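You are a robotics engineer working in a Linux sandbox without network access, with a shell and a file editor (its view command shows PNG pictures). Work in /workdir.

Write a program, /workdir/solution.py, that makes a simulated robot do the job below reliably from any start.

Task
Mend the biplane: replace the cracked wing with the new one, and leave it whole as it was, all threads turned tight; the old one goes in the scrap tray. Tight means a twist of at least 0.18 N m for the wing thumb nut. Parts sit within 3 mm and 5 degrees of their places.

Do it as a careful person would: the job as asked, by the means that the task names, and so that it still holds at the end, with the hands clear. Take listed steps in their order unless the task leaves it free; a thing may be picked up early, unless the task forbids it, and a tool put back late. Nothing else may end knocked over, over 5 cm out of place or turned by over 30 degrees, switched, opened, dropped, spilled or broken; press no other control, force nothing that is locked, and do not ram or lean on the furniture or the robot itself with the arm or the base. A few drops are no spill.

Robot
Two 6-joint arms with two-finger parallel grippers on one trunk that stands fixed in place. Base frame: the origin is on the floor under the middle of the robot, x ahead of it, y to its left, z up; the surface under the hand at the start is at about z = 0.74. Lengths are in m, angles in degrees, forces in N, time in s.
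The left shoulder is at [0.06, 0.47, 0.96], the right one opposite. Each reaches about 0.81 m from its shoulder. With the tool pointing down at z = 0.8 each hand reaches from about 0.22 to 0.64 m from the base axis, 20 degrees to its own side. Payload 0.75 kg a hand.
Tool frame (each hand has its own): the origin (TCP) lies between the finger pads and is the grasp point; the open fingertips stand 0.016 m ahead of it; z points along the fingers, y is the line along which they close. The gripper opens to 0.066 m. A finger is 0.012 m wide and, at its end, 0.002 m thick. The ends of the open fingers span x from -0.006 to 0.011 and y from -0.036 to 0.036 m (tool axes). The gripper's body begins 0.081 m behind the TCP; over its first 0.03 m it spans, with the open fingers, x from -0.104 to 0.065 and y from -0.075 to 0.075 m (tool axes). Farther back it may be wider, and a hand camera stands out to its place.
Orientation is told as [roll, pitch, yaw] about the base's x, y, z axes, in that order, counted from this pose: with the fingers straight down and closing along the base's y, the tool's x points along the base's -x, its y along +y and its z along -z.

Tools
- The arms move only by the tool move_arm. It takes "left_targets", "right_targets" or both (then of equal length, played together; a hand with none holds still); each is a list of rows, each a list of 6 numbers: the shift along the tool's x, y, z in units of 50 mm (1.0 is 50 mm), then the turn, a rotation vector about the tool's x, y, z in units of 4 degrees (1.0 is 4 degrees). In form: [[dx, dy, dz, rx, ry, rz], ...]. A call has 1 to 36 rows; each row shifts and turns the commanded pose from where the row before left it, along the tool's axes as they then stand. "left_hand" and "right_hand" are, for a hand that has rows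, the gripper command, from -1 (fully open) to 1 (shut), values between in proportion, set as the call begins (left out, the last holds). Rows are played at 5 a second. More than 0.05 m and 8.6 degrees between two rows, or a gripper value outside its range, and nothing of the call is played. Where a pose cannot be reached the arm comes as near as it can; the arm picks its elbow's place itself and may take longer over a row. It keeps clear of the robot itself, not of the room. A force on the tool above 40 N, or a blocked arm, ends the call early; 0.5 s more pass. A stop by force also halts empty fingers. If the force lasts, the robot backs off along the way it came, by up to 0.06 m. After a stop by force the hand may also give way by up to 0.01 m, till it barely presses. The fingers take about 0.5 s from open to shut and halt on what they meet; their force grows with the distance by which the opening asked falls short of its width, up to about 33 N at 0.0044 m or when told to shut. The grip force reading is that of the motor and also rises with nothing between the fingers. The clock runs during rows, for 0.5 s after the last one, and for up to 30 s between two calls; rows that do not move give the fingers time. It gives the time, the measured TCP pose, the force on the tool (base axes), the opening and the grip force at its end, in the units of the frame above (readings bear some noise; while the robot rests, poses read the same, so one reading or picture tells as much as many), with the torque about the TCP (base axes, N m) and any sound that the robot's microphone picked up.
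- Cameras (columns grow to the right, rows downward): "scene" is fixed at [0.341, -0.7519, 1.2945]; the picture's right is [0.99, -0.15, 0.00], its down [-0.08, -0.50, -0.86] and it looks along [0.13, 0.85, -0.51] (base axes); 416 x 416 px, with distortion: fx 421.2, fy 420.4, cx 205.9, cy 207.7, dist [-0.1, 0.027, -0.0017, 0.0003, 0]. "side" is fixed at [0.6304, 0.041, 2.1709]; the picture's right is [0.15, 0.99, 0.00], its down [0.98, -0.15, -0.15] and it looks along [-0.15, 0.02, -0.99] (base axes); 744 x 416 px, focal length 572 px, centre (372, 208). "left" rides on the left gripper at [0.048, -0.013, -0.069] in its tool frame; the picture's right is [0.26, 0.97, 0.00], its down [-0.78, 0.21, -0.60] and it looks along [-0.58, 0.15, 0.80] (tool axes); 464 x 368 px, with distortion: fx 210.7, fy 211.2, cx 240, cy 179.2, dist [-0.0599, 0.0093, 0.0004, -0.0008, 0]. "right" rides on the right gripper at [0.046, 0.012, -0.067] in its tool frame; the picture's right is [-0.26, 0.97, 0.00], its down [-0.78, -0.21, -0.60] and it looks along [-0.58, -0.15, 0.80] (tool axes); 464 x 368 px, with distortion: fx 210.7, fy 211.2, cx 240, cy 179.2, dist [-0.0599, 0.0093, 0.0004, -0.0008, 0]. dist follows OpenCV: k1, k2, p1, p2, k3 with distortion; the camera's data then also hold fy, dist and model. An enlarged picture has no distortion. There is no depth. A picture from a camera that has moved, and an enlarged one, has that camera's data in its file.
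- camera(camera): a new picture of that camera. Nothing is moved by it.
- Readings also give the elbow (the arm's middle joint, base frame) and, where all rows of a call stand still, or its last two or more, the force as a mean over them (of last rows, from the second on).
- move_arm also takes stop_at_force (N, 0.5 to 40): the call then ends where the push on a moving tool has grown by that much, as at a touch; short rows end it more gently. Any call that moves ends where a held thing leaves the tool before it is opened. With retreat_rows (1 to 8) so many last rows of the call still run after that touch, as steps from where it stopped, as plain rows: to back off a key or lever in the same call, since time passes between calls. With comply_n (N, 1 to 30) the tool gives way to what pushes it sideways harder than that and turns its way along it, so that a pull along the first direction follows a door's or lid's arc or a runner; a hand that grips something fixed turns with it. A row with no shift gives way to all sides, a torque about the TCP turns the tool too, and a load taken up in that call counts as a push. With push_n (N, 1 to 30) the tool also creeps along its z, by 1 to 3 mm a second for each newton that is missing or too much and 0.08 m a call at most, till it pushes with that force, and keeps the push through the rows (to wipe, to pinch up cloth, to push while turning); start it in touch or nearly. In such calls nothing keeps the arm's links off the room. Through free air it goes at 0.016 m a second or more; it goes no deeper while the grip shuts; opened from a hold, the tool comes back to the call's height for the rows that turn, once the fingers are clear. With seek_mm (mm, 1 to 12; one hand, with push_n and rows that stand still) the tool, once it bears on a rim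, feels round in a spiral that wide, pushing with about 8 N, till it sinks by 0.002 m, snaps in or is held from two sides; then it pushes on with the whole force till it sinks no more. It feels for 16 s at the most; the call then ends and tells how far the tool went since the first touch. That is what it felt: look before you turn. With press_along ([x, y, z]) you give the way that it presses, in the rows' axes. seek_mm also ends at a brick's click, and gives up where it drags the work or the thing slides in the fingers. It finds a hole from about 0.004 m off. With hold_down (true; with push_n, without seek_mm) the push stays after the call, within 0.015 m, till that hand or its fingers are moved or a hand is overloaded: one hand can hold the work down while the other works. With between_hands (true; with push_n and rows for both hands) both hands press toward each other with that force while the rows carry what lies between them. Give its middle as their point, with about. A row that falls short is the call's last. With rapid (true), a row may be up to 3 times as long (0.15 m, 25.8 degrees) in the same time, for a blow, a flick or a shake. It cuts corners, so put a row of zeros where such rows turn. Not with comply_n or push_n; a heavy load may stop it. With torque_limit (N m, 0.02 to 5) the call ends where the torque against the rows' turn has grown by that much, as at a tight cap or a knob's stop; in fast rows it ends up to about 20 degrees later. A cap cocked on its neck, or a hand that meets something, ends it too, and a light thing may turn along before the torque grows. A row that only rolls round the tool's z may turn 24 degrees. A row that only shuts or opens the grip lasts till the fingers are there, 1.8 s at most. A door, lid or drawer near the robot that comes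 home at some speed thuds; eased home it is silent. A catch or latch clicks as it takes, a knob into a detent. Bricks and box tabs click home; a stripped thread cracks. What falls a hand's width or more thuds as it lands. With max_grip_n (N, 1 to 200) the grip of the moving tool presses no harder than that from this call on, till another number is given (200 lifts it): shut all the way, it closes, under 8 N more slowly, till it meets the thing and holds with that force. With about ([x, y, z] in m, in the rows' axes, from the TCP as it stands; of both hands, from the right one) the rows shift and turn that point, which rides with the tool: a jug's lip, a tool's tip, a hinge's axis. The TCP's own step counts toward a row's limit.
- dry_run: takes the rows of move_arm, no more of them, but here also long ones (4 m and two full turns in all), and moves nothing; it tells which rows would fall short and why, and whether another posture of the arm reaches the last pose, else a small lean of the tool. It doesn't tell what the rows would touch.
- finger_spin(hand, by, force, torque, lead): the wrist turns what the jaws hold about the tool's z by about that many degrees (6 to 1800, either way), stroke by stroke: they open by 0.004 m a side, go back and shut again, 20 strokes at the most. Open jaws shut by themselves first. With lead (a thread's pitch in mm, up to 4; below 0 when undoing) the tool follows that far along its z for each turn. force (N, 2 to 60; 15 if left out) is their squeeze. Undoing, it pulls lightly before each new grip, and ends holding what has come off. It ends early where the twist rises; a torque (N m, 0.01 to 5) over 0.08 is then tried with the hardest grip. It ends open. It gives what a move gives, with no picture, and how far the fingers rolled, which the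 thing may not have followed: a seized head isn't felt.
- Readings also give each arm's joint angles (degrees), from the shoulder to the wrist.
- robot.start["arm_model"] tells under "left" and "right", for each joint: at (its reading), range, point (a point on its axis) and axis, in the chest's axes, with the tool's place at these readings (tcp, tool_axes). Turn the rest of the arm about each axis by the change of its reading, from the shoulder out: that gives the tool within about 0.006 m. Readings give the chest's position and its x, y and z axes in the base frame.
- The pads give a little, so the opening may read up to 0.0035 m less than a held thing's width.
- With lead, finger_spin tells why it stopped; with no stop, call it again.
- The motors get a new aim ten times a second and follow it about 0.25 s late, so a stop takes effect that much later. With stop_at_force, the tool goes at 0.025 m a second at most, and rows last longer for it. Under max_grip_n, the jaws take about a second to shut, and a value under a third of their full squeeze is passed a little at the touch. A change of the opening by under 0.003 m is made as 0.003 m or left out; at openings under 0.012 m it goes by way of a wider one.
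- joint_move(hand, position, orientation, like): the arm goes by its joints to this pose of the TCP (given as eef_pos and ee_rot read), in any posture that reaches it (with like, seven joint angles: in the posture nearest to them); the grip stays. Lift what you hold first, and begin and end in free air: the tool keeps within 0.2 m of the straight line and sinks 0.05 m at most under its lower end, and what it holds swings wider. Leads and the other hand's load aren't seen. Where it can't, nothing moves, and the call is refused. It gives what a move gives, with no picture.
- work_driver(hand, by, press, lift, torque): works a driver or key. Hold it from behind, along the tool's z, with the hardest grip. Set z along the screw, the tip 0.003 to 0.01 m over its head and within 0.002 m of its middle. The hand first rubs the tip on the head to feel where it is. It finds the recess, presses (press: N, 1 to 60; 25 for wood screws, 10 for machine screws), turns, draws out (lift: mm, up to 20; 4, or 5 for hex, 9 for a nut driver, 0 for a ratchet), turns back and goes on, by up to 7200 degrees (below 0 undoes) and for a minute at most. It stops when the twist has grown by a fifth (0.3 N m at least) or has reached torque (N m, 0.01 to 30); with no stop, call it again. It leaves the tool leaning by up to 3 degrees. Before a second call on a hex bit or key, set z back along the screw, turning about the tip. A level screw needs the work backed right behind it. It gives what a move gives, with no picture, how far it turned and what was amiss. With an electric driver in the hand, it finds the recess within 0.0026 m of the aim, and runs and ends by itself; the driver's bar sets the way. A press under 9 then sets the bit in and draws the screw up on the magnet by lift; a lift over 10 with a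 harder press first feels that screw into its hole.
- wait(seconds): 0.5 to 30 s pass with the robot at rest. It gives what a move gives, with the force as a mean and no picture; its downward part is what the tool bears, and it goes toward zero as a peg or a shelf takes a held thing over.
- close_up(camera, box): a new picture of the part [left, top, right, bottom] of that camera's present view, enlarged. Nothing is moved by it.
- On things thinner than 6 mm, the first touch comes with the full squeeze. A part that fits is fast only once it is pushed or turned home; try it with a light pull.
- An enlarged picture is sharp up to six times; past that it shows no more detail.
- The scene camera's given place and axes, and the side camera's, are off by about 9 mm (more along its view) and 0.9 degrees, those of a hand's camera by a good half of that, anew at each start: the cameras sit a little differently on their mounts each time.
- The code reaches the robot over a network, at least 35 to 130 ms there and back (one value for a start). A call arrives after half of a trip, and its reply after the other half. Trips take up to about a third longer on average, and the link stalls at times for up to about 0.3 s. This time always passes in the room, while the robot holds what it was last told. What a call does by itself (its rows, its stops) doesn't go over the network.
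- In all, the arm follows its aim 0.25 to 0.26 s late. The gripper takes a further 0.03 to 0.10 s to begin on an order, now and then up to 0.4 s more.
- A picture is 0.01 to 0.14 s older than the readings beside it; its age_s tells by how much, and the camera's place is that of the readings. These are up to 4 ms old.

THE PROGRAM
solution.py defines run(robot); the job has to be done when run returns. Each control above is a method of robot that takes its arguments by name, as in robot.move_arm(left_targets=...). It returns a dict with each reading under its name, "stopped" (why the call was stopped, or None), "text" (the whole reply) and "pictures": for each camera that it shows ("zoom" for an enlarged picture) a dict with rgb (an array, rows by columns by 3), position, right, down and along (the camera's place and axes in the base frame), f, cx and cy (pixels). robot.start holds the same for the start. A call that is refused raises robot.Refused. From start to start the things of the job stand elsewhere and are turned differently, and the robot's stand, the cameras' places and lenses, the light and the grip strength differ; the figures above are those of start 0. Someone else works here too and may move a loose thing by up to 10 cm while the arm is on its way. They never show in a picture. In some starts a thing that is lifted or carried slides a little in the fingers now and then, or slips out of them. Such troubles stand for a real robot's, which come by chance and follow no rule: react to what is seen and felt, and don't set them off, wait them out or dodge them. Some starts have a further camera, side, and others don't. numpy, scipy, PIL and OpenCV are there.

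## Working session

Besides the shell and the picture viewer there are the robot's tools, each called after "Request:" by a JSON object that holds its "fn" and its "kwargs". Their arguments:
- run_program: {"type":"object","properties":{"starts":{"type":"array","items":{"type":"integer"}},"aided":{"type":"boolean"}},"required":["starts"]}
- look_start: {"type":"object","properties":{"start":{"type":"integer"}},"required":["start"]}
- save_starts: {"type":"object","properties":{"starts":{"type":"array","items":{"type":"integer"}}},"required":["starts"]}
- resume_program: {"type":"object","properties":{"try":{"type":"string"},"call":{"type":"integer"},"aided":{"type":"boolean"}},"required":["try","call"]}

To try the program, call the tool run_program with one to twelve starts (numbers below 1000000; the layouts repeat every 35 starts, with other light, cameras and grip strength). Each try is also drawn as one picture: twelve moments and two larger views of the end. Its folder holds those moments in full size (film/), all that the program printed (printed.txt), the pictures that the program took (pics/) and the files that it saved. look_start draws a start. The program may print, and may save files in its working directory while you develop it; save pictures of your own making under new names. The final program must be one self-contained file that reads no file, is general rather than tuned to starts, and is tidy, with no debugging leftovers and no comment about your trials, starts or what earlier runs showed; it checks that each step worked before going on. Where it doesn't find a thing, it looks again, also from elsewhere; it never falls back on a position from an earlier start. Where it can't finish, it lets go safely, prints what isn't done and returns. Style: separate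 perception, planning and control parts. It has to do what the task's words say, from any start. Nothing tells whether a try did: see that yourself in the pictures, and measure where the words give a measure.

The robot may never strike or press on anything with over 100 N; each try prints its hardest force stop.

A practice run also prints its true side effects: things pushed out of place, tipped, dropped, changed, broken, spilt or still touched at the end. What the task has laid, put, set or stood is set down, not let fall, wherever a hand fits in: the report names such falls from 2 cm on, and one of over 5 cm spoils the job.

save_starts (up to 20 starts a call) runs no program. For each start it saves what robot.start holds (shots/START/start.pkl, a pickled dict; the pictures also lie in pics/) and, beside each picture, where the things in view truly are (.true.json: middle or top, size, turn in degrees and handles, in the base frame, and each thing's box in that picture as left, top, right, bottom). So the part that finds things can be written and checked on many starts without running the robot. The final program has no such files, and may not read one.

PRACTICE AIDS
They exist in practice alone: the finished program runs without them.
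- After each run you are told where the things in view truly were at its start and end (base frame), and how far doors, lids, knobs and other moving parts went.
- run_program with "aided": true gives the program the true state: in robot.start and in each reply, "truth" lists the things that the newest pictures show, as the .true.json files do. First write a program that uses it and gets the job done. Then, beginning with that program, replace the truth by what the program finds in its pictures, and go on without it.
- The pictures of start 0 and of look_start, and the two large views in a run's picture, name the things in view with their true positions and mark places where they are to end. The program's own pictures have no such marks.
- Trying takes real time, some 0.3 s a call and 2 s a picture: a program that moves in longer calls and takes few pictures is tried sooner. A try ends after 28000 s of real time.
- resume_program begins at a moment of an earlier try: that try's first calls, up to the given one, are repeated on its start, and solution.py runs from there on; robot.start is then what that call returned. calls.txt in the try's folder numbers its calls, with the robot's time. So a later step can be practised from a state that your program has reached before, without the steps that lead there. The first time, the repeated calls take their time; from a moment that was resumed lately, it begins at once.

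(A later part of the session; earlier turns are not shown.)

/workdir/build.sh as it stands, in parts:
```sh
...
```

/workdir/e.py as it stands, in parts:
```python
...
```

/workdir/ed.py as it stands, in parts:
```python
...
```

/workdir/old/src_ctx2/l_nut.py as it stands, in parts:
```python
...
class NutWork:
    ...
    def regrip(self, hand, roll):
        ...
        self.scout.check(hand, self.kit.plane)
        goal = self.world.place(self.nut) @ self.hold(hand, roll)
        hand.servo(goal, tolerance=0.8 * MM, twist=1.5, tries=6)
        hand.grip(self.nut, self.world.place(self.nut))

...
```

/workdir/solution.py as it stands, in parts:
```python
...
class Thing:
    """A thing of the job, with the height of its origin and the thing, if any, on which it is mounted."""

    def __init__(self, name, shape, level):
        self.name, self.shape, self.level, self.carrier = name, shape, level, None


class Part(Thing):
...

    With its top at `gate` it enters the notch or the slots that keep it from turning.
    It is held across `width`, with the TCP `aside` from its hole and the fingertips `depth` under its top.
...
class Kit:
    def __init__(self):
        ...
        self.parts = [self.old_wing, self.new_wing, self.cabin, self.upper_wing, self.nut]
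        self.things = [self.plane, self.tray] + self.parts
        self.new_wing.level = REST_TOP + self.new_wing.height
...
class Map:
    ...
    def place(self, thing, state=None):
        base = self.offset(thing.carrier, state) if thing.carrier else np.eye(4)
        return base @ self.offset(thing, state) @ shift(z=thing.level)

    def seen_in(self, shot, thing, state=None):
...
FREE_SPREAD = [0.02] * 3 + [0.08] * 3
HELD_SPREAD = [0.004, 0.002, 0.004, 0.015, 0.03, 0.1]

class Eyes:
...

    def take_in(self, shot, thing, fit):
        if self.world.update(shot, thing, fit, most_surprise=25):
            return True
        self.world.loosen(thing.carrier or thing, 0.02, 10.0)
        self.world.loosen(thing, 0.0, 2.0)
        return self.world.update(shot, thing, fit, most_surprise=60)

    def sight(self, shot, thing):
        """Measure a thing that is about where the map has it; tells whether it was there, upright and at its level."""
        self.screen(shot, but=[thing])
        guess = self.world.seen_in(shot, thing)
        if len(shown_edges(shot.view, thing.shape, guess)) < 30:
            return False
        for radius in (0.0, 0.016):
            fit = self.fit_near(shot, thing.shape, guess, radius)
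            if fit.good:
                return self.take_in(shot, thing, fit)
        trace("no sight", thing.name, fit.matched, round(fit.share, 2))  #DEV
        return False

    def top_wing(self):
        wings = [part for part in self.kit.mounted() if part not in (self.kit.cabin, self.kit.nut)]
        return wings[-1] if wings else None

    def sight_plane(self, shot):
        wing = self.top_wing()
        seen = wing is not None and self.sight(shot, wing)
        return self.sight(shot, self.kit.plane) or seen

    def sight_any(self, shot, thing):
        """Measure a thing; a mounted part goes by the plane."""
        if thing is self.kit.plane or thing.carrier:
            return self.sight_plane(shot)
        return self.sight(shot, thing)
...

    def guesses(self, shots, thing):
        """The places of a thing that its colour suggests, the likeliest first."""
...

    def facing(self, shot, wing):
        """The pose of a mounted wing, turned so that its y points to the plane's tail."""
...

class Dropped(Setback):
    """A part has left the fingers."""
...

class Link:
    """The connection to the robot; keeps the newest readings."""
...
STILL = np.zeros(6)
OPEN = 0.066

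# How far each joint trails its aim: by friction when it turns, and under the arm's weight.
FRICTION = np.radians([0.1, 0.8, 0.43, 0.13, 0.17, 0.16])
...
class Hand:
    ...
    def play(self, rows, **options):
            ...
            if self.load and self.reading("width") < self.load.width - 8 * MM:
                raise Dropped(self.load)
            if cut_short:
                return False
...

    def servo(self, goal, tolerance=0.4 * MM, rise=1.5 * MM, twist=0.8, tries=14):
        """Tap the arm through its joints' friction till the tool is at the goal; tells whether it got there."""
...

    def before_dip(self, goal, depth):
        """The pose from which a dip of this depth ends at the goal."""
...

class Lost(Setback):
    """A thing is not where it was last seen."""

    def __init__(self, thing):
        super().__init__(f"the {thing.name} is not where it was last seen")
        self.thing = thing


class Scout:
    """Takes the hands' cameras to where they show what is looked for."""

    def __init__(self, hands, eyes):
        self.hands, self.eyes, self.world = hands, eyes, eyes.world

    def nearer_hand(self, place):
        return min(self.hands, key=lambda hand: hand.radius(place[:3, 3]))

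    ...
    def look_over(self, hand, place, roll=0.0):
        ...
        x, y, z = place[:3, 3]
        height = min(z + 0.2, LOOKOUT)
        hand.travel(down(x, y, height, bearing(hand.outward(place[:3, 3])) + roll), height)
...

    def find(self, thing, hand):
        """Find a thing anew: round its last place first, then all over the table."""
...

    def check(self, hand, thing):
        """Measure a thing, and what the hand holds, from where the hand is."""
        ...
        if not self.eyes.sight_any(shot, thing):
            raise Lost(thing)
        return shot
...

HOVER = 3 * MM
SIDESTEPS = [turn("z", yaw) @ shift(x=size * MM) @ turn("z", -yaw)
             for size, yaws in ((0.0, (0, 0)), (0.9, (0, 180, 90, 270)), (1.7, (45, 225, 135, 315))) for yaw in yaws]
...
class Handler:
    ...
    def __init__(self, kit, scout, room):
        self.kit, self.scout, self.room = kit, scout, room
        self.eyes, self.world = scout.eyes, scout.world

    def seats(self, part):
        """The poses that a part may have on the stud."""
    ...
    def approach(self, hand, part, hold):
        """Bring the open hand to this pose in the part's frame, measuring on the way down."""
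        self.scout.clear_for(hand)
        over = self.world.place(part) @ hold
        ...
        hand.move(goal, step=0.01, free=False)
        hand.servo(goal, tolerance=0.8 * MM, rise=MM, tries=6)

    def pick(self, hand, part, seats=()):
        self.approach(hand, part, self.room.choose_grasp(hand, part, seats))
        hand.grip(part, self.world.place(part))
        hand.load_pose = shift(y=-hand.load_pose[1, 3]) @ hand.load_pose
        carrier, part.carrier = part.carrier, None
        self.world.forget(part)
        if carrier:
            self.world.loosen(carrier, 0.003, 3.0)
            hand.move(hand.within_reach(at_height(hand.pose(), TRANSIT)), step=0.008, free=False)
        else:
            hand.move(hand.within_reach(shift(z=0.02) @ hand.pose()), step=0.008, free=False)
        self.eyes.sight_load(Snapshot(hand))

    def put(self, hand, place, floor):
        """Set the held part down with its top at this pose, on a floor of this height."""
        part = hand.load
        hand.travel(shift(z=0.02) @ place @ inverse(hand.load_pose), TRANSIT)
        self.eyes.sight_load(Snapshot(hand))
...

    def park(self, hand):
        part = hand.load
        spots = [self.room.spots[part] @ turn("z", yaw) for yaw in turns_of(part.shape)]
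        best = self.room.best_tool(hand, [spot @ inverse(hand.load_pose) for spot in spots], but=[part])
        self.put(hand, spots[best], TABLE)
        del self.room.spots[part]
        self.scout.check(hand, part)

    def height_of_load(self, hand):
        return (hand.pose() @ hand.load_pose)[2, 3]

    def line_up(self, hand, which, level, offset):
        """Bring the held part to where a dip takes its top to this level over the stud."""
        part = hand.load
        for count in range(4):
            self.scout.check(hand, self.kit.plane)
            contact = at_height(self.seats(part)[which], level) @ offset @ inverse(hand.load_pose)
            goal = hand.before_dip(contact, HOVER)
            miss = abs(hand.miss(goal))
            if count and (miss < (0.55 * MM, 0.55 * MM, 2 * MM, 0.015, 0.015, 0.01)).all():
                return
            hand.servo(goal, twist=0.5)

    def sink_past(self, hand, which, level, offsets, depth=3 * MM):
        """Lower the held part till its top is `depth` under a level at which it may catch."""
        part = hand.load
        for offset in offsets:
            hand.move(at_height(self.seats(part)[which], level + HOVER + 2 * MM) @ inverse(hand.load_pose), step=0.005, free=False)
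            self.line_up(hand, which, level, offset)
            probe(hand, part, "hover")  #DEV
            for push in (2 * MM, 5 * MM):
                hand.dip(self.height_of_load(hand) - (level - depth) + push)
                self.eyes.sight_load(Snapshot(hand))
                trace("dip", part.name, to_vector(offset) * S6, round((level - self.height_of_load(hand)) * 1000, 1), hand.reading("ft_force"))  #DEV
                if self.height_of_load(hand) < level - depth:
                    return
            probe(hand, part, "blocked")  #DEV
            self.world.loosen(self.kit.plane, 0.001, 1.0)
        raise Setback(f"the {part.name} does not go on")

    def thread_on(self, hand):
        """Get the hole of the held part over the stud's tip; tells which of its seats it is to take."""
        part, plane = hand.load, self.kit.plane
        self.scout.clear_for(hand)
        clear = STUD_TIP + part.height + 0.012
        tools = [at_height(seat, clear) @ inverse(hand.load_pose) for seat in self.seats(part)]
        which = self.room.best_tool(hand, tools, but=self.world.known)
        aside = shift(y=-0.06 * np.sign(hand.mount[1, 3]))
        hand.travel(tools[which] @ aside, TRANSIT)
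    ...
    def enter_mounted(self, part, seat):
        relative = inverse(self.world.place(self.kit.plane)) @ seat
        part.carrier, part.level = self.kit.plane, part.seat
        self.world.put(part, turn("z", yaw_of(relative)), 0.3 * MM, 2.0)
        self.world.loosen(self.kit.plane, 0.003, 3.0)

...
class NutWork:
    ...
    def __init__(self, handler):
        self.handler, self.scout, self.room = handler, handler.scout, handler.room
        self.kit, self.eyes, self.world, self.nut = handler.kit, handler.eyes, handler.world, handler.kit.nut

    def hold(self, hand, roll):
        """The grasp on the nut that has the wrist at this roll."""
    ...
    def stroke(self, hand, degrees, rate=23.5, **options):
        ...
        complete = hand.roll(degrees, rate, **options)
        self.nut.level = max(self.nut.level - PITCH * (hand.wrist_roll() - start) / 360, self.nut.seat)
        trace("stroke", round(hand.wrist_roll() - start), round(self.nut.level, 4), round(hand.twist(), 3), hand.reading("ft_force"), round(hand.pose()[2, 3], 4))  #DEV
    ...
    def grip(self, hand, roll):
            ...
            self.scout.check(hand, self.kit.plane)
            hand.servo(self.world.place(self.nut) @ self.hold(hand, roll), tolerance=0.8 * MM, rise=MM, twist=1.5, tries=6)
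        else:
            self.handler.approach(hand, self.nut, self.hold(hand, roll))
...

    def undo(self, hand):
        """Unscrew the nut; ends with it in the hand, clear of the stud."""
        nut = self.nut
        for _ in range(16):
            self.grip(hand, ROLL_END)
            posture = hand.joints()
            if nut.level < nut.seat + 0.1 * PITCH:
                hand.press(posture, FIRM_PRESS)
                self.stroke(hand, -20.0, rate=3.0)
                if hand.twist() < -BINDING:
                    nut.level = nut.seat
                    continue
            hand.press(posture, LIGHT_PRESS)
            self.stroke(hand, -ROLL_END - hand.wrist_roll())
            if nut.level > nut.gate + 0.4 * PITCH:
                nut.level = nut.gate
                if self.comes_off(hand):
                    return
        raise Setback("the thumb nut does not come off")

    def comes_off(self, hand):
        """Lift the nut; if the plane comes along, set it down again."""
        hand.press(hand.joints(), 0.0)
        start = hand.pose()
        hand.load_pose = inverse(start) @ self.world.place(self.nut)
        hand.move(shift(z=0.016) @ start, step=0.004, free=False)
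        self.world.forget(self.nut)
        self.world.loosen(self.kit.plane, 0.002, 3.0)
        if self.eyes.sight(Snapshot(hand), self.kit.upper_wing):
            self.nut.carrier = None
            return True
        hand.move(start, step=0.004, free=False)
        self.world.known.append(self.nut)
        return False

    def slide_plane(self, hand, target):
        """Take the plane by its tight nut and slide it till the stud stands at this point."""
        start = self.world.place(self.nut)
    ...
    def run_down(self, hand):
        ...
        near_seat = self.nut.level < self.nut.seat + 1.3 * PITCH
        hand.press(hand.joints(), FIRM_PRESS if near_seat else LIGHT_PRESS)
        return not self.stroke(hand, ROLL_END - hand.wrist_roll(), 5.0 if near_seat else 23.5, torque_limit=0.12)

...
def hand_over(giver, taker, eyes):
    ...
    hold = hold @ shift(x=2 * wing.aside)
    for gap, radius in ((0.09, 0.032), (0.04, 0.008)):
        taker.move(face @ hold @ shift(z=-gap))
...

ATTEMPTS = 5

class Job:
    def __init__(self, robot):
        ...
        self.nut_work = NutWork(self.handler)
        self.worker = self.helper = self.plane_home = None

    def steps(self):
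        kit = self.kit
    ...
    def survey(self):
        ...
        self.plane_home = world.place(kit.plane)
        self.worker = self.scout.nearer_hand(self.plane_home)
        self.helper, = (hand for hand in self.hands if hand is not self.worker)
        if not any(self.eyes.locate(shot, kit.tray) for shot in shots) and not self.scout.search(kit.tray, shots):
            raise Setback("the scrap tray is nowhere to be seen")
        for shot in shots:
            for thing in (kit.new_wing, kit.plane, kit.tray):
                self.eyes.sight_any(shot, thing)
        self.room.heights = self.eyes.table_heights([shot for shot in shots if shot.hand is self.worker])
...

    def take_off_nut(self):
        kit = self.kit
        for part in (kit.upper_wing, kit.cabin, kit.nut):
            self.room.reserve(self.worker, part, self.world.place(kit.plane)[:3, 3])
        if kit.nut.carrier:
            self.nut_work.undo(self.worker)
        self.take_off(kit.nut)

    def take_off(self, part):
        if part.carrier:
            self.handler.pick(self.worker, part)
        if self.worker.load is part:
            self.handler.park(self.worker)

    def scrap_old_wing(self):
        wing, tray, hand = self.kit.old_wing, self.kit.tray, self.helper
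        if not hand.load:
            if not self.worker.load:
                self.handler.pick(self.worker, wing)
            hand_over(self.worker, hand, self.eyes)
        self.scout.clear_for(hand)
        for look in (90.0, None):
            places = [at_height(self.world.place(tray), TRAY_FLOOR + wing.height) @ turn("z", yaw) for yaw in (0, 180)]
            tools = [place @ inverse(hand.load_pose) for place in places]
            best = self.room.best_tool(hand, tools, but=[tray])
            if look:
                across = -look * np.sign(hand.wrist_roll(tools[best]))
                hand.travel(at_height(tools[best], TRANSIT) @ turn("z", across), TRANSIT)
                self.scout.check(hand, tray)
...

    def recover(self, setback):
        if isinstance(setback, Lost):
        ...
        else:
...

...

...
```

```bash
cd /workdir && python3 - <<'EOF'
from ed import *
# ---- kit
sub('b','''    """A thing of the job, with the height of its origin and the thing, if any, on which it is mounted."""

    def __init__(self, name, shape, level):
        self.name, self.shape, self.level, self.carrier = name, shape, level, None
''','''    """A thing of the job: the height of its origin, the thing that it is mounted on, and its slant if it lies askew."""

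    def __init__(self, name, shape, level):
        self.name, self.shape, self.level = name, shape, level
        self.carrier, self.slant = None, None
''')
sub('b','''    With its top at `gate` it enters the notch or the slots that keep it from turning.''','''    With its top at `gate` it enters the notch, the slots or the thread.''')
sub('d','''        return base @ self.offset(thing, state) @ shift(z=thing.level)
''','''        level = base @ self.offset(thing, state) @ shift(z=thing.level)
        return level if thing.slant is None else level @ thing.slant
''')
# ---- hand
between('h','    def servo','    def before_dip','''    def servo(self, goal, tolerance, rise=MM, twist=1.0, tries=12, point=(0.0, 0.0, 0.0)):
        """Tap the arm through its joints' friction till this point of the tool is where it belongs.

        The tool's pose comes from the function `goal`. Tells whether it got there.
        """
        axes = turn("z", bearing(self.pose()[:3, 3] - self.arm.shoulder))[:3, :3]
        limits = np.array([tolerance, tolerance, rise])
        strength, before, moves = np.ones(3), None, 0
        for count in range(tries + 1):
            error = (apply(goal(), point) - apply(self.pose(), point)) @ axes
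            twisted = abs(self.miss(goal())[3:]).max() / np.radians(twist)
            off = abs(error) > limits
            far = twisted > 1 or (abs(error) > limits + 2 * MM).any()
            if count == tries or not (off.any() or far and moves < 3):
                break
            if far and moves < 3:
                if moves == 2 and (twisted > 2 or norm(error) > 6 * MM):
                    trace("RESYNC", self.miss(goal()) * S6)  #DEV
                    self.aim = self.command(self.joints())
                self.move(goal(), free=False)
                before, moves = None, moves + 1
                continue
            if before is not None:
                progress = (before - error) * np.sign(before) / np.maximum(abs(before), 1e-6)
                change = np.where(progress < 0.3, 1.25, np.where(progress > 1.5, 0.75, 1.0))
                strength *= np.where(abs(before) > limits, change, 1.0)
            tap = off * np.sign(error) * np.minimum((TAP + 1.5 * abs(error)) * strength, 3 * TAP)
            centre = self.command(self.joints())
            self.follow([shift(*(axes @ tap)) @ centre, centre])
            before = error
        trace("servo FAILED" if off.any() else "servo", count, moves, error * 1000, np.degrees(self.miss(goal())[3:]))  #DEV
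        return not off.any()

''')
between('h','    def before_dip','    def dip','''    def before_dip(self, goal):
        """A pose, as near the present height as is safe, from which a dip ends at the goal."""
        depth = np.clip(self.pose()[2, 3] - goal[2, 3], HOVER - MM, HOVER + MM)
        joints = self.joints_for(goal)
        joints[1] += depth / self.arm.forward(joints, True)[1][2, 1]
        return self.pose(joints=joints)

''')
sub('h','OPEN = 0.066\n','OPEN = 0.066\nHOVER = 5.5 * MM\n')
sub('h','''                raise Dropped(self.load)
''','''                part, self.load = self.load, None
                raise Dropped(part, self.pose() @ self.load_pose)
''')
between('h','class Dropped','class Link','''class Lost(Setback):
    """A thing is not where it was last seen."""

    def __init__(self, thing, last_place, why="is not where it was last seen"):
        super().__init__(f"the {thing.name} {why}")
        self.thing, self.last_place = thing, last_place


class Dropped(Lost):
    """A part has left the fingers."""

    def __init__(self, part, last_place):
        super().__init__(part, last_place, "slipped out of the fingers")


''')
between('j','class Lost','class Scout','')
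sub('j','raise Lost(thing)','raise Lost(thing, self.world.place(thing))')
between('j','    def find(self','    def check','''    def find(self, thing, last_place, hand):
        """Find a thing anew: round its last place first, then all over the table."""
        for roll in (0.0, 70.0, -70.0):
            shot = self.look_over(hand, last_place, roll)
            if thing is not self.eyes.kit.plane:
                self.eyes.sight_plane(shot)
            if self.eyes.locate(shot, thing):
                return
        if not self.search(thing, self.tour(hand), hand) and not self.search(thing, [s for h in self.hands if h is not hand for s in self.tour(h)]):
            raise Setback(f"the {thing.name} is nowhere to be seen")

''')
sub('j','height = min(z + 0.2, LOOKOUT)','height = np.clip(z + 0.2, TRANSIT + 0.02, LOOKOUT)')
# ---- eyes
between('f','    def take_in','    def top_wing','''    def take_in(self, shot, thing, fit):
        if thing.slant is not None:
            self.enter(thing, shot.camera() @ fit.placed)
            return True
        if thing.shape.symmetry < 90:
            self.world.loosen(thing, 0.0, thing.shape.symmetry)
        if self.world.update(shot, thing, fit, most_surprise=25):
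            return True
        self.world.loosen(thing.carrier or thing, 0.02, 10.0)
        self.world.loosen(thing, 0.0, 2.0)
        return self.world.update(shot, thing, fit, most_surprise=60)

    def sight(self, shot, thing):
        """Measure a thing that is about where the map has it; tells whether it was there, and lies as it did."""
        self.screen(shot, but=[thing])
        guess = self.world.seen_in(shot, thing)
        if len(shown_edges(shot.view, thing.shape, guess)) < 30:
            return False
        for radius in (0.0, 0.016):
            fit = self.fit_near(shot, thing.shape, guess, radius)
            if fit.good:
                return self.take_in(shot, thing, fit)
        trace("no sight", thing.name, fit.matched, round(fit.share, 2))  #DEV
        return False

    def rise_of(self, shot, thing):
        """How far a thing is above its level, if enough of it shows."""
        self.screen(shot, but=[thing])
        fit = self.fit_near(shot, thing.shape, self.world.seen_in(shot, thing), 0.0)
        trace("rise of", thing.name, fit.matched, ((shot.camera() @ fit.placed)[2, 3] - thing.level) * 1000)  #DEV
        return (shot.camera() @ fit.placed)[2, 3] - thing.level if fit.matched >= 30 else np.inf

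''')
between('f','    def top_wing','    def sight_any','''    def top_wing(self):
        wings = [part for part in self.kit.mounted() if part.shape.symmetry >= 180 and part.height != part.bore or part.width > 45.5 * MM]
        wings = [wing for wing in wings if wing.slant is None]
        return wings[-1] if wings else None

    def sight_plane(self, shot):
        nut = self.kit.nut
        loose_nut = nut if nut.carrier and nut is not shot.load else None
        return any([self.sight(shot, thing) for thing in (self.top_wing(), self.kit.plane, loose_nut) if thing])

''')
sub('f','''        wings = [part for part in self.kit.mounted() if part.shape.symmetry >= 180 and part.height != part.bore or part.width > 45.5 * MM]
        wings = [wing for wing in wings if wing.slant is None]
''','''        wings = [wing for wing in self.kit.wings if wing.carrier and wing.slant is None]
''')
sub('f','loose_nut','free_nut',0)
sub('b','''        self.things = [''','''        self.wings = [self.old_wing, self.new_wing, self.upper_wing]
        self.things = [''')
sub('f','''        if thing is self.kit.plane or thing.carrier:
''','''        if thing is self.kit.plane or thing.carrier and thing.slant is None:
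''')
between('f','    def guesses','    def facing','''    def levels(self, part):
        """The heights that a part's top may have where it lies level and loose."""
        floors = {self.kit.new_wing: [REST_TOP], self.kit.old_wing: [TRAY_FLOOR]}.get(part, [])
        return [floor + part.height for floor in floors + [TABLE]]

    def guesses(self, shots, thing):
        """The places of a thing that its colour suggests, the likeliest first."""
        root, group, mark = self.group(thing)
        levels = self.levels(root) + [root.seat, root.gate] * (root not in self.world.known) if root in self.kit.parts else [mark.level]
        found = []
        for shot in shots:
            self.screen(shot, but=group)
            for level in levels:
                found += [(*patch, level) for patch in find_patches(shot.chart(level + mark.shape.patch_height), mark.shape)]
        return [flat(x, y, level, yaw) for _, x, y, yaw, level in sorted(found, reverse=True)]

    def fits(self, shot, thing):
        """The good fits of a thing's mark in a snapshot; a part that was dropped may lie askew."""
        root, group, mark = self.group(thing)
        guesses = self.guesses([shot], thing)[:5]
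        flips = (0, 180) if mark.shape.symmetry == 360 else (0,)
        self.screen(shot, but=group)
        for slant in SLANTS if root in self.kit.parts else SLANTS[:1]:
            for guess in guesses if slant is SLANTS[0] else guesses[:2]:
                starts = [inverse(shot.camera()) @ guess @ slant @ turn("z", flip) for flip in flips]
                fit = max((self.fit_near(shot, mark.shape, start, 0.016) for start in starts), key=lambda f: f.share)
                trace("guess", mark.name, guess[:3, 3] * 1000, fit.matched, round(fit.share, 2))  #DEV
                if fit.good and not self.is_another(shot.camera() @ fit.placed, mark):
                    yield fit

    def is_another(self, place, mark):
        """Whether something of the same colour is known to be at this very place."""
        others = [thing for thing in self.world.known if thing is not mark and thing.shape.paint == mark.shape.paint]
        return any(norm(self.world.place(thing)[:3, 3] - place[:3, 3]) < 6 * MM for thing in others if thing is not self.kit.plane)

    def enter(self, part, place):
        """Enter a part at a measured pose: on the stud or loose, level or askew."""
        plane, level = self.world.place(self.kit.plane), flat(*place[:3, 3], yaw_of(place))
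        on_stud = self.kit.plane in self.world.known and norm(place[:2, 3] - plane[:2, 3]) < 5 * MM
        levels = [part.seat, part.gate] if part is self.kit.nut else [part.seat]
        nearest = min(levels if on_stud else self.levels(part), key=lambda z: abs(z - place[2, 3]))
        sure = 12.0 if part.width > np.ptp(part.shape.patch[:, 0]) - MM else 5.0
        askew = tilt_of(place) > sure or abs(nearest - place[2, 3]) > 5 * MM
        part.level, part.slant = (place[2, 3], inverse(level) @ place) if askew else (nearest, None)
        part.carrier = self.kit.plane if on_stud else None
        self.world.put(part, inverse(plane) @ level if on_stud else level, 0.5 * MM if on_stud else 0.1, 30.0)
        trace("enter", part.name, place[:3, 3] * 1000, round(tilt_of(place), 1), "askew", askew, "on stud", on_stud)  #DEV

    def locate(self, shot, thing):
        """Find a thing anywhere in a snapshot and enter it in the map; tells whether it was found."""
        root, _, mark = self.group(thing)
        before, was_known = self.world.place(root), root in self.world.known
        for fit in self.fits(shot, thing):
            place = shot.camera() @ fit.placed
            if mark is not root:
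                place = self.facing(shot, fit.placed) @ inverse(self.world.offset(mark))
            else:
                place = place @ turn("z", nearest_turn(before, place, root.shape.symmetry))
            if root in self.kit.parts:
                self.enter(root, place)
            else:
                self.world.put(root, place, 0.1, 30.0)
            fit.placed = fit.placed @ turn("z", nearest_turn(self.world.seen_in(shot, mark), fit.placed, mark.shape.symmetry))
            if mark.slant is not None or self.world.update(shot, mark, fit, most_surprise=60):
                return True
            self.world.put(root, before)
            if not was_known:
                self.world.forget(root)
        return False

''')
sub('f','''HELD_SPREAD =''','''SLANTS = [np.eye(4)] + [turn(axis, degrees) for axis, sizes in (("y", (12, 25)), ("x", (20,))) for size in sizes for degrees in (size, -size)]
HELD_SPREAD =''')
# ---- handler
sub('k','HOVER = 3 * MM\n','MOST_PIVOT = 8.0\n')
sub('k','''        self.eyes, self.world = scout.eyes, scout.world
''','''        self.eyes, self.world = scout.eyes, scout.world
        self.taken_from, self.misses = {}, {}
''')
sub('k','''        hand.servo(goal, tolerance=0.8 * MM, rise=MM, tries=6)
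''','''        hand.servo(lambda: goal, MM, twist=1.5, tries=6)
''')
between('k','    def pick','    def put','''    def pick(self, hand, part, seats=()):
        self.approach(hand, part, self.room.choose_grasp(hand, part, seats))
        place = self.world.place(part)
        hand.grip(part, place)
        hand.load_pose = shift(y=-hand.load_pose[1, 3]) @ hand.load_pose
        self.taken_from[part] = None if part.carrier or part.slant is not None else place
        carrier, part.carrier, part.slant = part.carrier, None, None
        self.world.forget(part)
        if carrier:
            self.world.loosen(carrier, 0.003, 3.0)
        self.lift(hand, TRANSIT if carrier else hand.pose()[2, 3] + 0.02)
        self.eyes.sight_load(Snapshot(hand))

    def lift(self, hand, height):
        hand.move(hand.within_reach(at_height(hand.pose(), height)), step=0.008, free=False)

''')
between('k','    def park','    def height_of_load','''    def park(self, hand):
        """Set the held part down where it came from, or on a free spot."""
        part, origin = hand.load, self.taken_from.pop(hand.load, None)
        if origin is None:
            self.room.reserve(hand, part, self.world.place(self.kit.plane)[:3, 3])
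        spot = self.room.spots[part] if origin is None else origin
        spots = [spot @ turn("z", yaw) for yaw in turns_of(part.shape)]
        best = self.room.best_tool(hand, [spot @ inverse(hand.load_pose) for spot in spots], but=[part])
        self.put(hand, spots[best], spot[2, 3] - part.height)
        self.room.spots.pop(part, None)
        self.scout.check(hand, part)

    def unload(self, hand):
        """Empty the hand, and take it up clear of the work."""
        if hand.load and not hand.load.carrier:
            if hand.pose()[2, 3] < TRANSIT - 0.01:
                self.lift(hand, TRANSIT)
            self.park(hand)
        elif hand.load or hand.reading("width") < OPEN - 3 * MM:
            hand.press(hand.joints(), 0.0)
            hand.let_go()
        hand.rise(TRANSIT)

''')
between('k','    def line_up','    def thread_on','''    def line_up(self, hand, which, level, offset):
        """Bring the held part to where a dip takes its top to this level over the stud."""
        part = hand.load
        for count in range(4):
            self.scout.check(hand, self.kit.plane)
            contact = at_height(self.seats(part)[which], level) @ offset @ inverse(hand.load_pose)
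            mouth = apply(hand.load_pose, (0, 0, -part.bore))
            miss = apply(hand.before_dip(contact), mouth) - apply(hand.pose(), mouth)
            if count and norm(miss[:2]) < 0.65 * MM:
                break
            hand.servo(lambda: hand.before_dip(contact), 0.4 * MM, rise=1.5 * MM, twist=0.7, point=mouth)
        trace("lined up", count, miss * 1000, np.degrees(hand.miss(contact)[3:]))  #DEV

    def sink_past(self, hand, which, level, offsets, depth=3 * MM):
        """Lower the held part till its top is `depth` under a level at which it may catch."""
        part, catch = hand.load, (hand.load, level)
        for _ in range(5):
            if tilt_of(hand.load_pose) > MOST_PIVOT and self.taken_from.get(part) is not None and self.misses.get(catch):
                raise Setback(f"the {part.name} has turned in the fingers")
            hand.move(at_height(self.seats(part)[which], level + HOVER) @ inverse(hand.load_pose), step=0.005, free=False)
            self.line_up(hand, which, level, offsets[self.misses.get(catch, 0) % len(offsets)])
            probe(hand, part, "hover")  #DEV
            before = hand.load_pose
            for _ in range(2):
                hand.dip(self.height_of_load(hand) - (level - depth) + 2 * MM)
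                self.eyes.sight_load(Snapshot(hand))
                trace("dip", part.name, self.misses.get(catch, 0), round((level - self.height_of_load(hand)) * 1000, 1), "off", apply(inverse(self.seats(part)[which]) @ hand.pose() @ hand.load_pose, (0, 0, -part.bore))[:2] * 1000, "pivot", round(tilt_of(hand.load_pose), 1), hand.reading("ft_force"))  #DEV
                if self.height_of_load(hand) < level - depth:
                    return
                if tilt_of(inverse(before) @ hand.load_pose) > 3.0:
                    break
            probe(hand, part, "blocked")  #DEV
            self.misses[catch] = self.misses.get(catch, 0) + 1
            self.world.loosen(self.kit.plane, 0.001, 1.0)
        raise Setback(f"the {part.name} does not go on")

''')
sub('k','''        part.carrier, part.level = self.kit.plane, part.seat
''','''        part.carrier, part.level = self.kit.plane, part.seat
        self.taken_from.pop(part, None)
''')
# ---- nut
sub('l','''            hand.servo(self.world.place(self.nut) @ self.hold(hand, roll), tolerance=0.8 * MM, rise=MM, twist=1.5, tries=6)
''','''            goal = self.world.place(self.nut) @ self.hold(hand, roll)
            hand.servo(lambda: goal, MM, twist=1.2, tries=8)
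''')
sub('l','self.nut.level = max(self.nut.level - PITCH * (hand.wrist_roll() - start) / 360, self.nut.seat)','self.nut.level = np.clip(self.nut.level - PITCH * (hand.wrist_roll() - start) / 360, self.nut.seat, self.nut.gate)')
between('l','    def undo','    def slide_plane','''    def undo(self, hand):
        """Unscrew the nut; ends with it in the hand, clear of the stud."""
        nut = self.nut
        for _ in range(16):
            self.grip(hand, ROLL_END)
            posture, last_stroke = hand.joints(), nut.level > nut.gate - 0.5 * PITCH
            if nut.level < nut.seat + 0.1 * PITCH:
                hand.press(posture, FIRM_PRESS)
                self.stroke(hand, -20.0, rate=3.0)
                if hand.twist() < -BINDING:
                    nut.level = nut.seat
                    continue
            if nut.level < nut.gate or self.on_thread:
                hand.press(posture, LIGHT_PRESS)
                self.stroke(hand, -ROLL_END - hand.wrist_roll(), torque_limit=0.15)
            if last_stroke and self.comes_off(hand):
                return
        raise Setback("the thumb nut does not come off")

    def comes_off(self, hand):
        """Lift the nut; if the plane comes along, set it down again."""
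        nut = self.nut
        hand.press(hand.joints(), 0.0)
        start = hand.pose()
        hand.load_pose = inverse(start) @ self.world.place(nut)
        nut.carrier, self.on_thread = None, False
        self.world.forget(nut)
        hand.move(shift(z=0.016) @ start, step=0.004, free=False)
        self.world.loosen(self.kit.plane, 0.002, 3.0)
        if abs(self.eyes.rise_of(Snapshot(hand), self.kit.upper_wing)) < 5 * MM:
            return True
        nut.carrier, self.on_thread = self.kit.plane, True
        self.world.known.append(nut)
        hand.move(start, step=0.004, free=False)
        return False

''')
sub('l','''handler.world, handler.kit.nut
''','''handler.world, handler.kit.nut
        self.on_thread = True
''')
sub('l','''        hand.press(hand.joints(), FIRM_PRESS if near_seat else LIGHT_PRESS)
''','''        hand.press(hand.joints(), FIRM_PRESS)
''')
# ---- hand-over
between('m','    for gap, radius',None,'''    taker.move(face @ hold @ shift(z=-0.11))
    try:
        face = sight_face(taker, eyes, wing, face, grid(0.04, 0.04, (-0.02, 0.02)))
        taker.move(face @ hold @ shift(z=-0.04))
        face = sight_face(taker, eyes, wing, face, np.zeros((1, 3)))
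        taker.move(face @ hold, step=0.01, free=False)
        giver.play([STILL])
        taker.grip(wing, face)
    except Setback:
        taker.move(taker.pose() @ shift(z=-0.07))
        raise
    giver.let_go()
    giver.move(giver.pose() @ shift(z=-0.07))


def sight_face(hand, eyes, wing, face, shifts):
    """The pose of the wing in the other hand, searched for round these shifts of a guess."""
    shot = Snapshot(hand)
    shot.view.screen_off(shot.own_solids())
    for offset in sorted(shifts, key=norm):
        fit = eyes.fit_near(shot, wing.shape, inverse(shot.camera()) @ face @ shift(*offset), 0.024)
        if fit.good:
            trace("handover", fit.matched, round(fit.share, 2), to_vector(inverse(face) @ shot.camera() @ fit.placed) * S6)  #DEV
            return shot.camera() @ fit.placed
    raise Setback(f"the {hand.side} hand does not see the {wing.name}")


''')
# ---- job
sub('n','''        self.worker = self.scout.nearer_hand(self.plane_home)
        self.helper, = (hand for hand in self.hands if hand is not self.worker)
''','')
sub('n','''            raise Setback("the scrap tray is nowhere to be seen")
''','''            raise Setback("the scrap tray is nowhere to be seen")
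        self.helper = self.scout.nearer_hand(world.place(kit.tray))
        self.worker, = (hand for hand in self.hands if hand is not self.helper)
''')
sub('n','self.worker = self.helper = self.plane_home = None\n','self.worker = self.helper = self.plane_home = None\n        self.missing = {}\n')
between('n','    def take_off_nut','        self.scout.clear_for(hand)','''    def take_off_nut(self):
        kit = self.kit
        for part in (kit.upper_wing, kit.cabin):
            self.room.reserve(self.worker, part, self.world.place(kit.plane)[:3, 3])
        if kit.nut.carrier:
            self.nut_work.undo(self.worker)
        self.take_off(kit.nut)

    def take_off(self, part):
        if self.worker.load is not part and not self.is_clear_of_plane(part):
            self.handler.pick(self.worker, part)
            self.handler.taken_from[part] = None
        if self.worker.load is part:
            self.handler.park(self.worker)

    def is_clear_of_plane(self, part):
        places = [self.world.place(thing)[:2, 3] for thing in (part, self.kit.plane)]
        return part.slant is None and norm(places[0] - places[1]) > 0.17

    def scrap_old_wing(self):
        wing, tray, hand = self.kit.old_wing, self.kit.tray, self.helper
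        if not hand.load and not self.worker.load:
            at_hand = not wing.carrier and self.scout.nearer_hand(self.world.place(wing)) is hand
            self.handler.pick(hand if at_hand else self.worker, wing)
        if self.worker.load:
            hand_over(self.worker, hand, self.eyes)
        self.handler.taken_from[wing] = None
''')
between('n','    def recover','    def run','''    def recover(self, setback):
        """Get ready to try a step again: empty the hands if need be, and find what is missing."""
        if isinstance(setback, Lost) and not (isinstance(setback, Dropped) and setback.thing.carrier):
            self.missing[setback.thing] = setback.last_place
        if type(setback) is not Lost:
            for hand in self.hands:
                self.handler.unload(hand)
        for thing, last_place in list(self.missing.items()):
            hand = self.helper if thing is self.kit.tray else self.worker
            self.scout.find(thing, last_place, hand)
            report_found(self, thing)  #DEV
            del self.missing[thing]

    def attempt(self, step):
        setback = None
        for _ in range(ATTEMPTS):
            try:
                if setback:
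                    self.recover(setback)
                return step()
            except Setback as trouble:
                print(f"Setback: {trouble}.")
                trace("SETBACK", trouble, getattr(trouble, "last_place", np.eye(4))[:3, 3] * 1000)  #DEV
                setback = trouble
        raise setback

''')
sub('n','ATTEMPTS = 5','ATTEMPTS = 6')
between('z','def study_drop','def run','''def report_found(job,thing):
    p=job.world.place(thing);t=TRUTH.get(NAMES.get(thing.name,thing.name),{})
    trace('FOUND',thing.name,p[:3,3]*1000,round(yaw_of(p)),round(tilt_of(p)),'truth',[t.get(k) for k in('centre','yaw','tilt','foot_top_z')])
''')
EOF
printf 'def experiment(job):\n    job.run()\n' > e.py; sh build.sh; python3 - <<'EOF'
import ast,builtins
src=open('/workdir/solution.py').read();t=ast.parse(src)
open('/workdir/lint.py','w').write('''import ast,builtins,sys
t=ast.parse(open(sys.argv[1] if len(sys.argv)>1 else 'solution.py').read())
D=set(dir(builtins));U={};A=set();AU=set()
for n in ast.walk(t):
    if isinstance(n,(ast.FunctionDef,ast.ClassDef)): D.add(n.name);A.add(n.name)
    elif isinstance(n,ast.arg): D.add(n.arg)
    elif isinstance(n,ast.alias): D.add((n.asname or n.name).split('.')[0])
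    elif isinstance(n,ast.ExceptHandler) and n.name: D.add(n.name)
    elif isinstance(n,ast.Name):
        if isinstance(n.ctx,ast.Load): U.setdefault(n.id,n.lineno)
        else: D.add(n.id)
    elif isinstance(n,ast.Attribute): (AU if isinstance(n.ctx,ast.Load) else A).add(n.attr)
print('undefined',{k:v for k,v in U.items() if k not in D})
print('unused',sorted(k for k in (D|A)-set(dir(builtins)) if k not in U and k not in AU and not k.startswith('_')))
''')
EOF
python3 lint.py; python3 - <<'EOF'
import sys;sys.argv=['x'];exec(open('/workdir/an.py').read())
import time
VERBOSE[0]=True
for d in ('023_start48','023_start50'):
    job,L,T=loadck(d,5)
    for t in job.kit.things: t.slant=None
    n=max(k for k in L if L[k][1]=='camera');h=job.hands[1];h.trim=np.zeros(6);sh=shot_at(job,L,n);wing=job.kit.old_wing
    face=h.pose()@shift(z=.09)@inverse(grasp(wing,0,depth=.012)@shift(x=2*wing.aside))
    for flip in (0,180):
        t0=time.time()
        try: sight_face(h,job.eyes,wing,face@turn('z',flip),grid(0.04,0.04,(-.02,.02)))
        except Setback as e: print(e)
        print(time.time()-t0)
EOF
```

```text
undefined {}
unused ['FUSELAGE_TOP', 'persistent_id', 'persistent_load', 'sys', 'time', 'truth', 'tt']
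handover 61 0.77 [-33.624  -5.821 -14.248   0.136   5.31    1.741]
0.7810430526733398
handover 175 0.9 [ 33.438   5.764 -15.025   2.509  -5.469   1.815]
4.80107307434082
handover 59 0.69 [-42.908  39.024 -21.669  -0.419   5.013   0.373]
4.940325975418091
handover 162 0.85 [ 43.339 -38.921 -19.824   4.129  -6.665   1.005]
5.219900131225586
```

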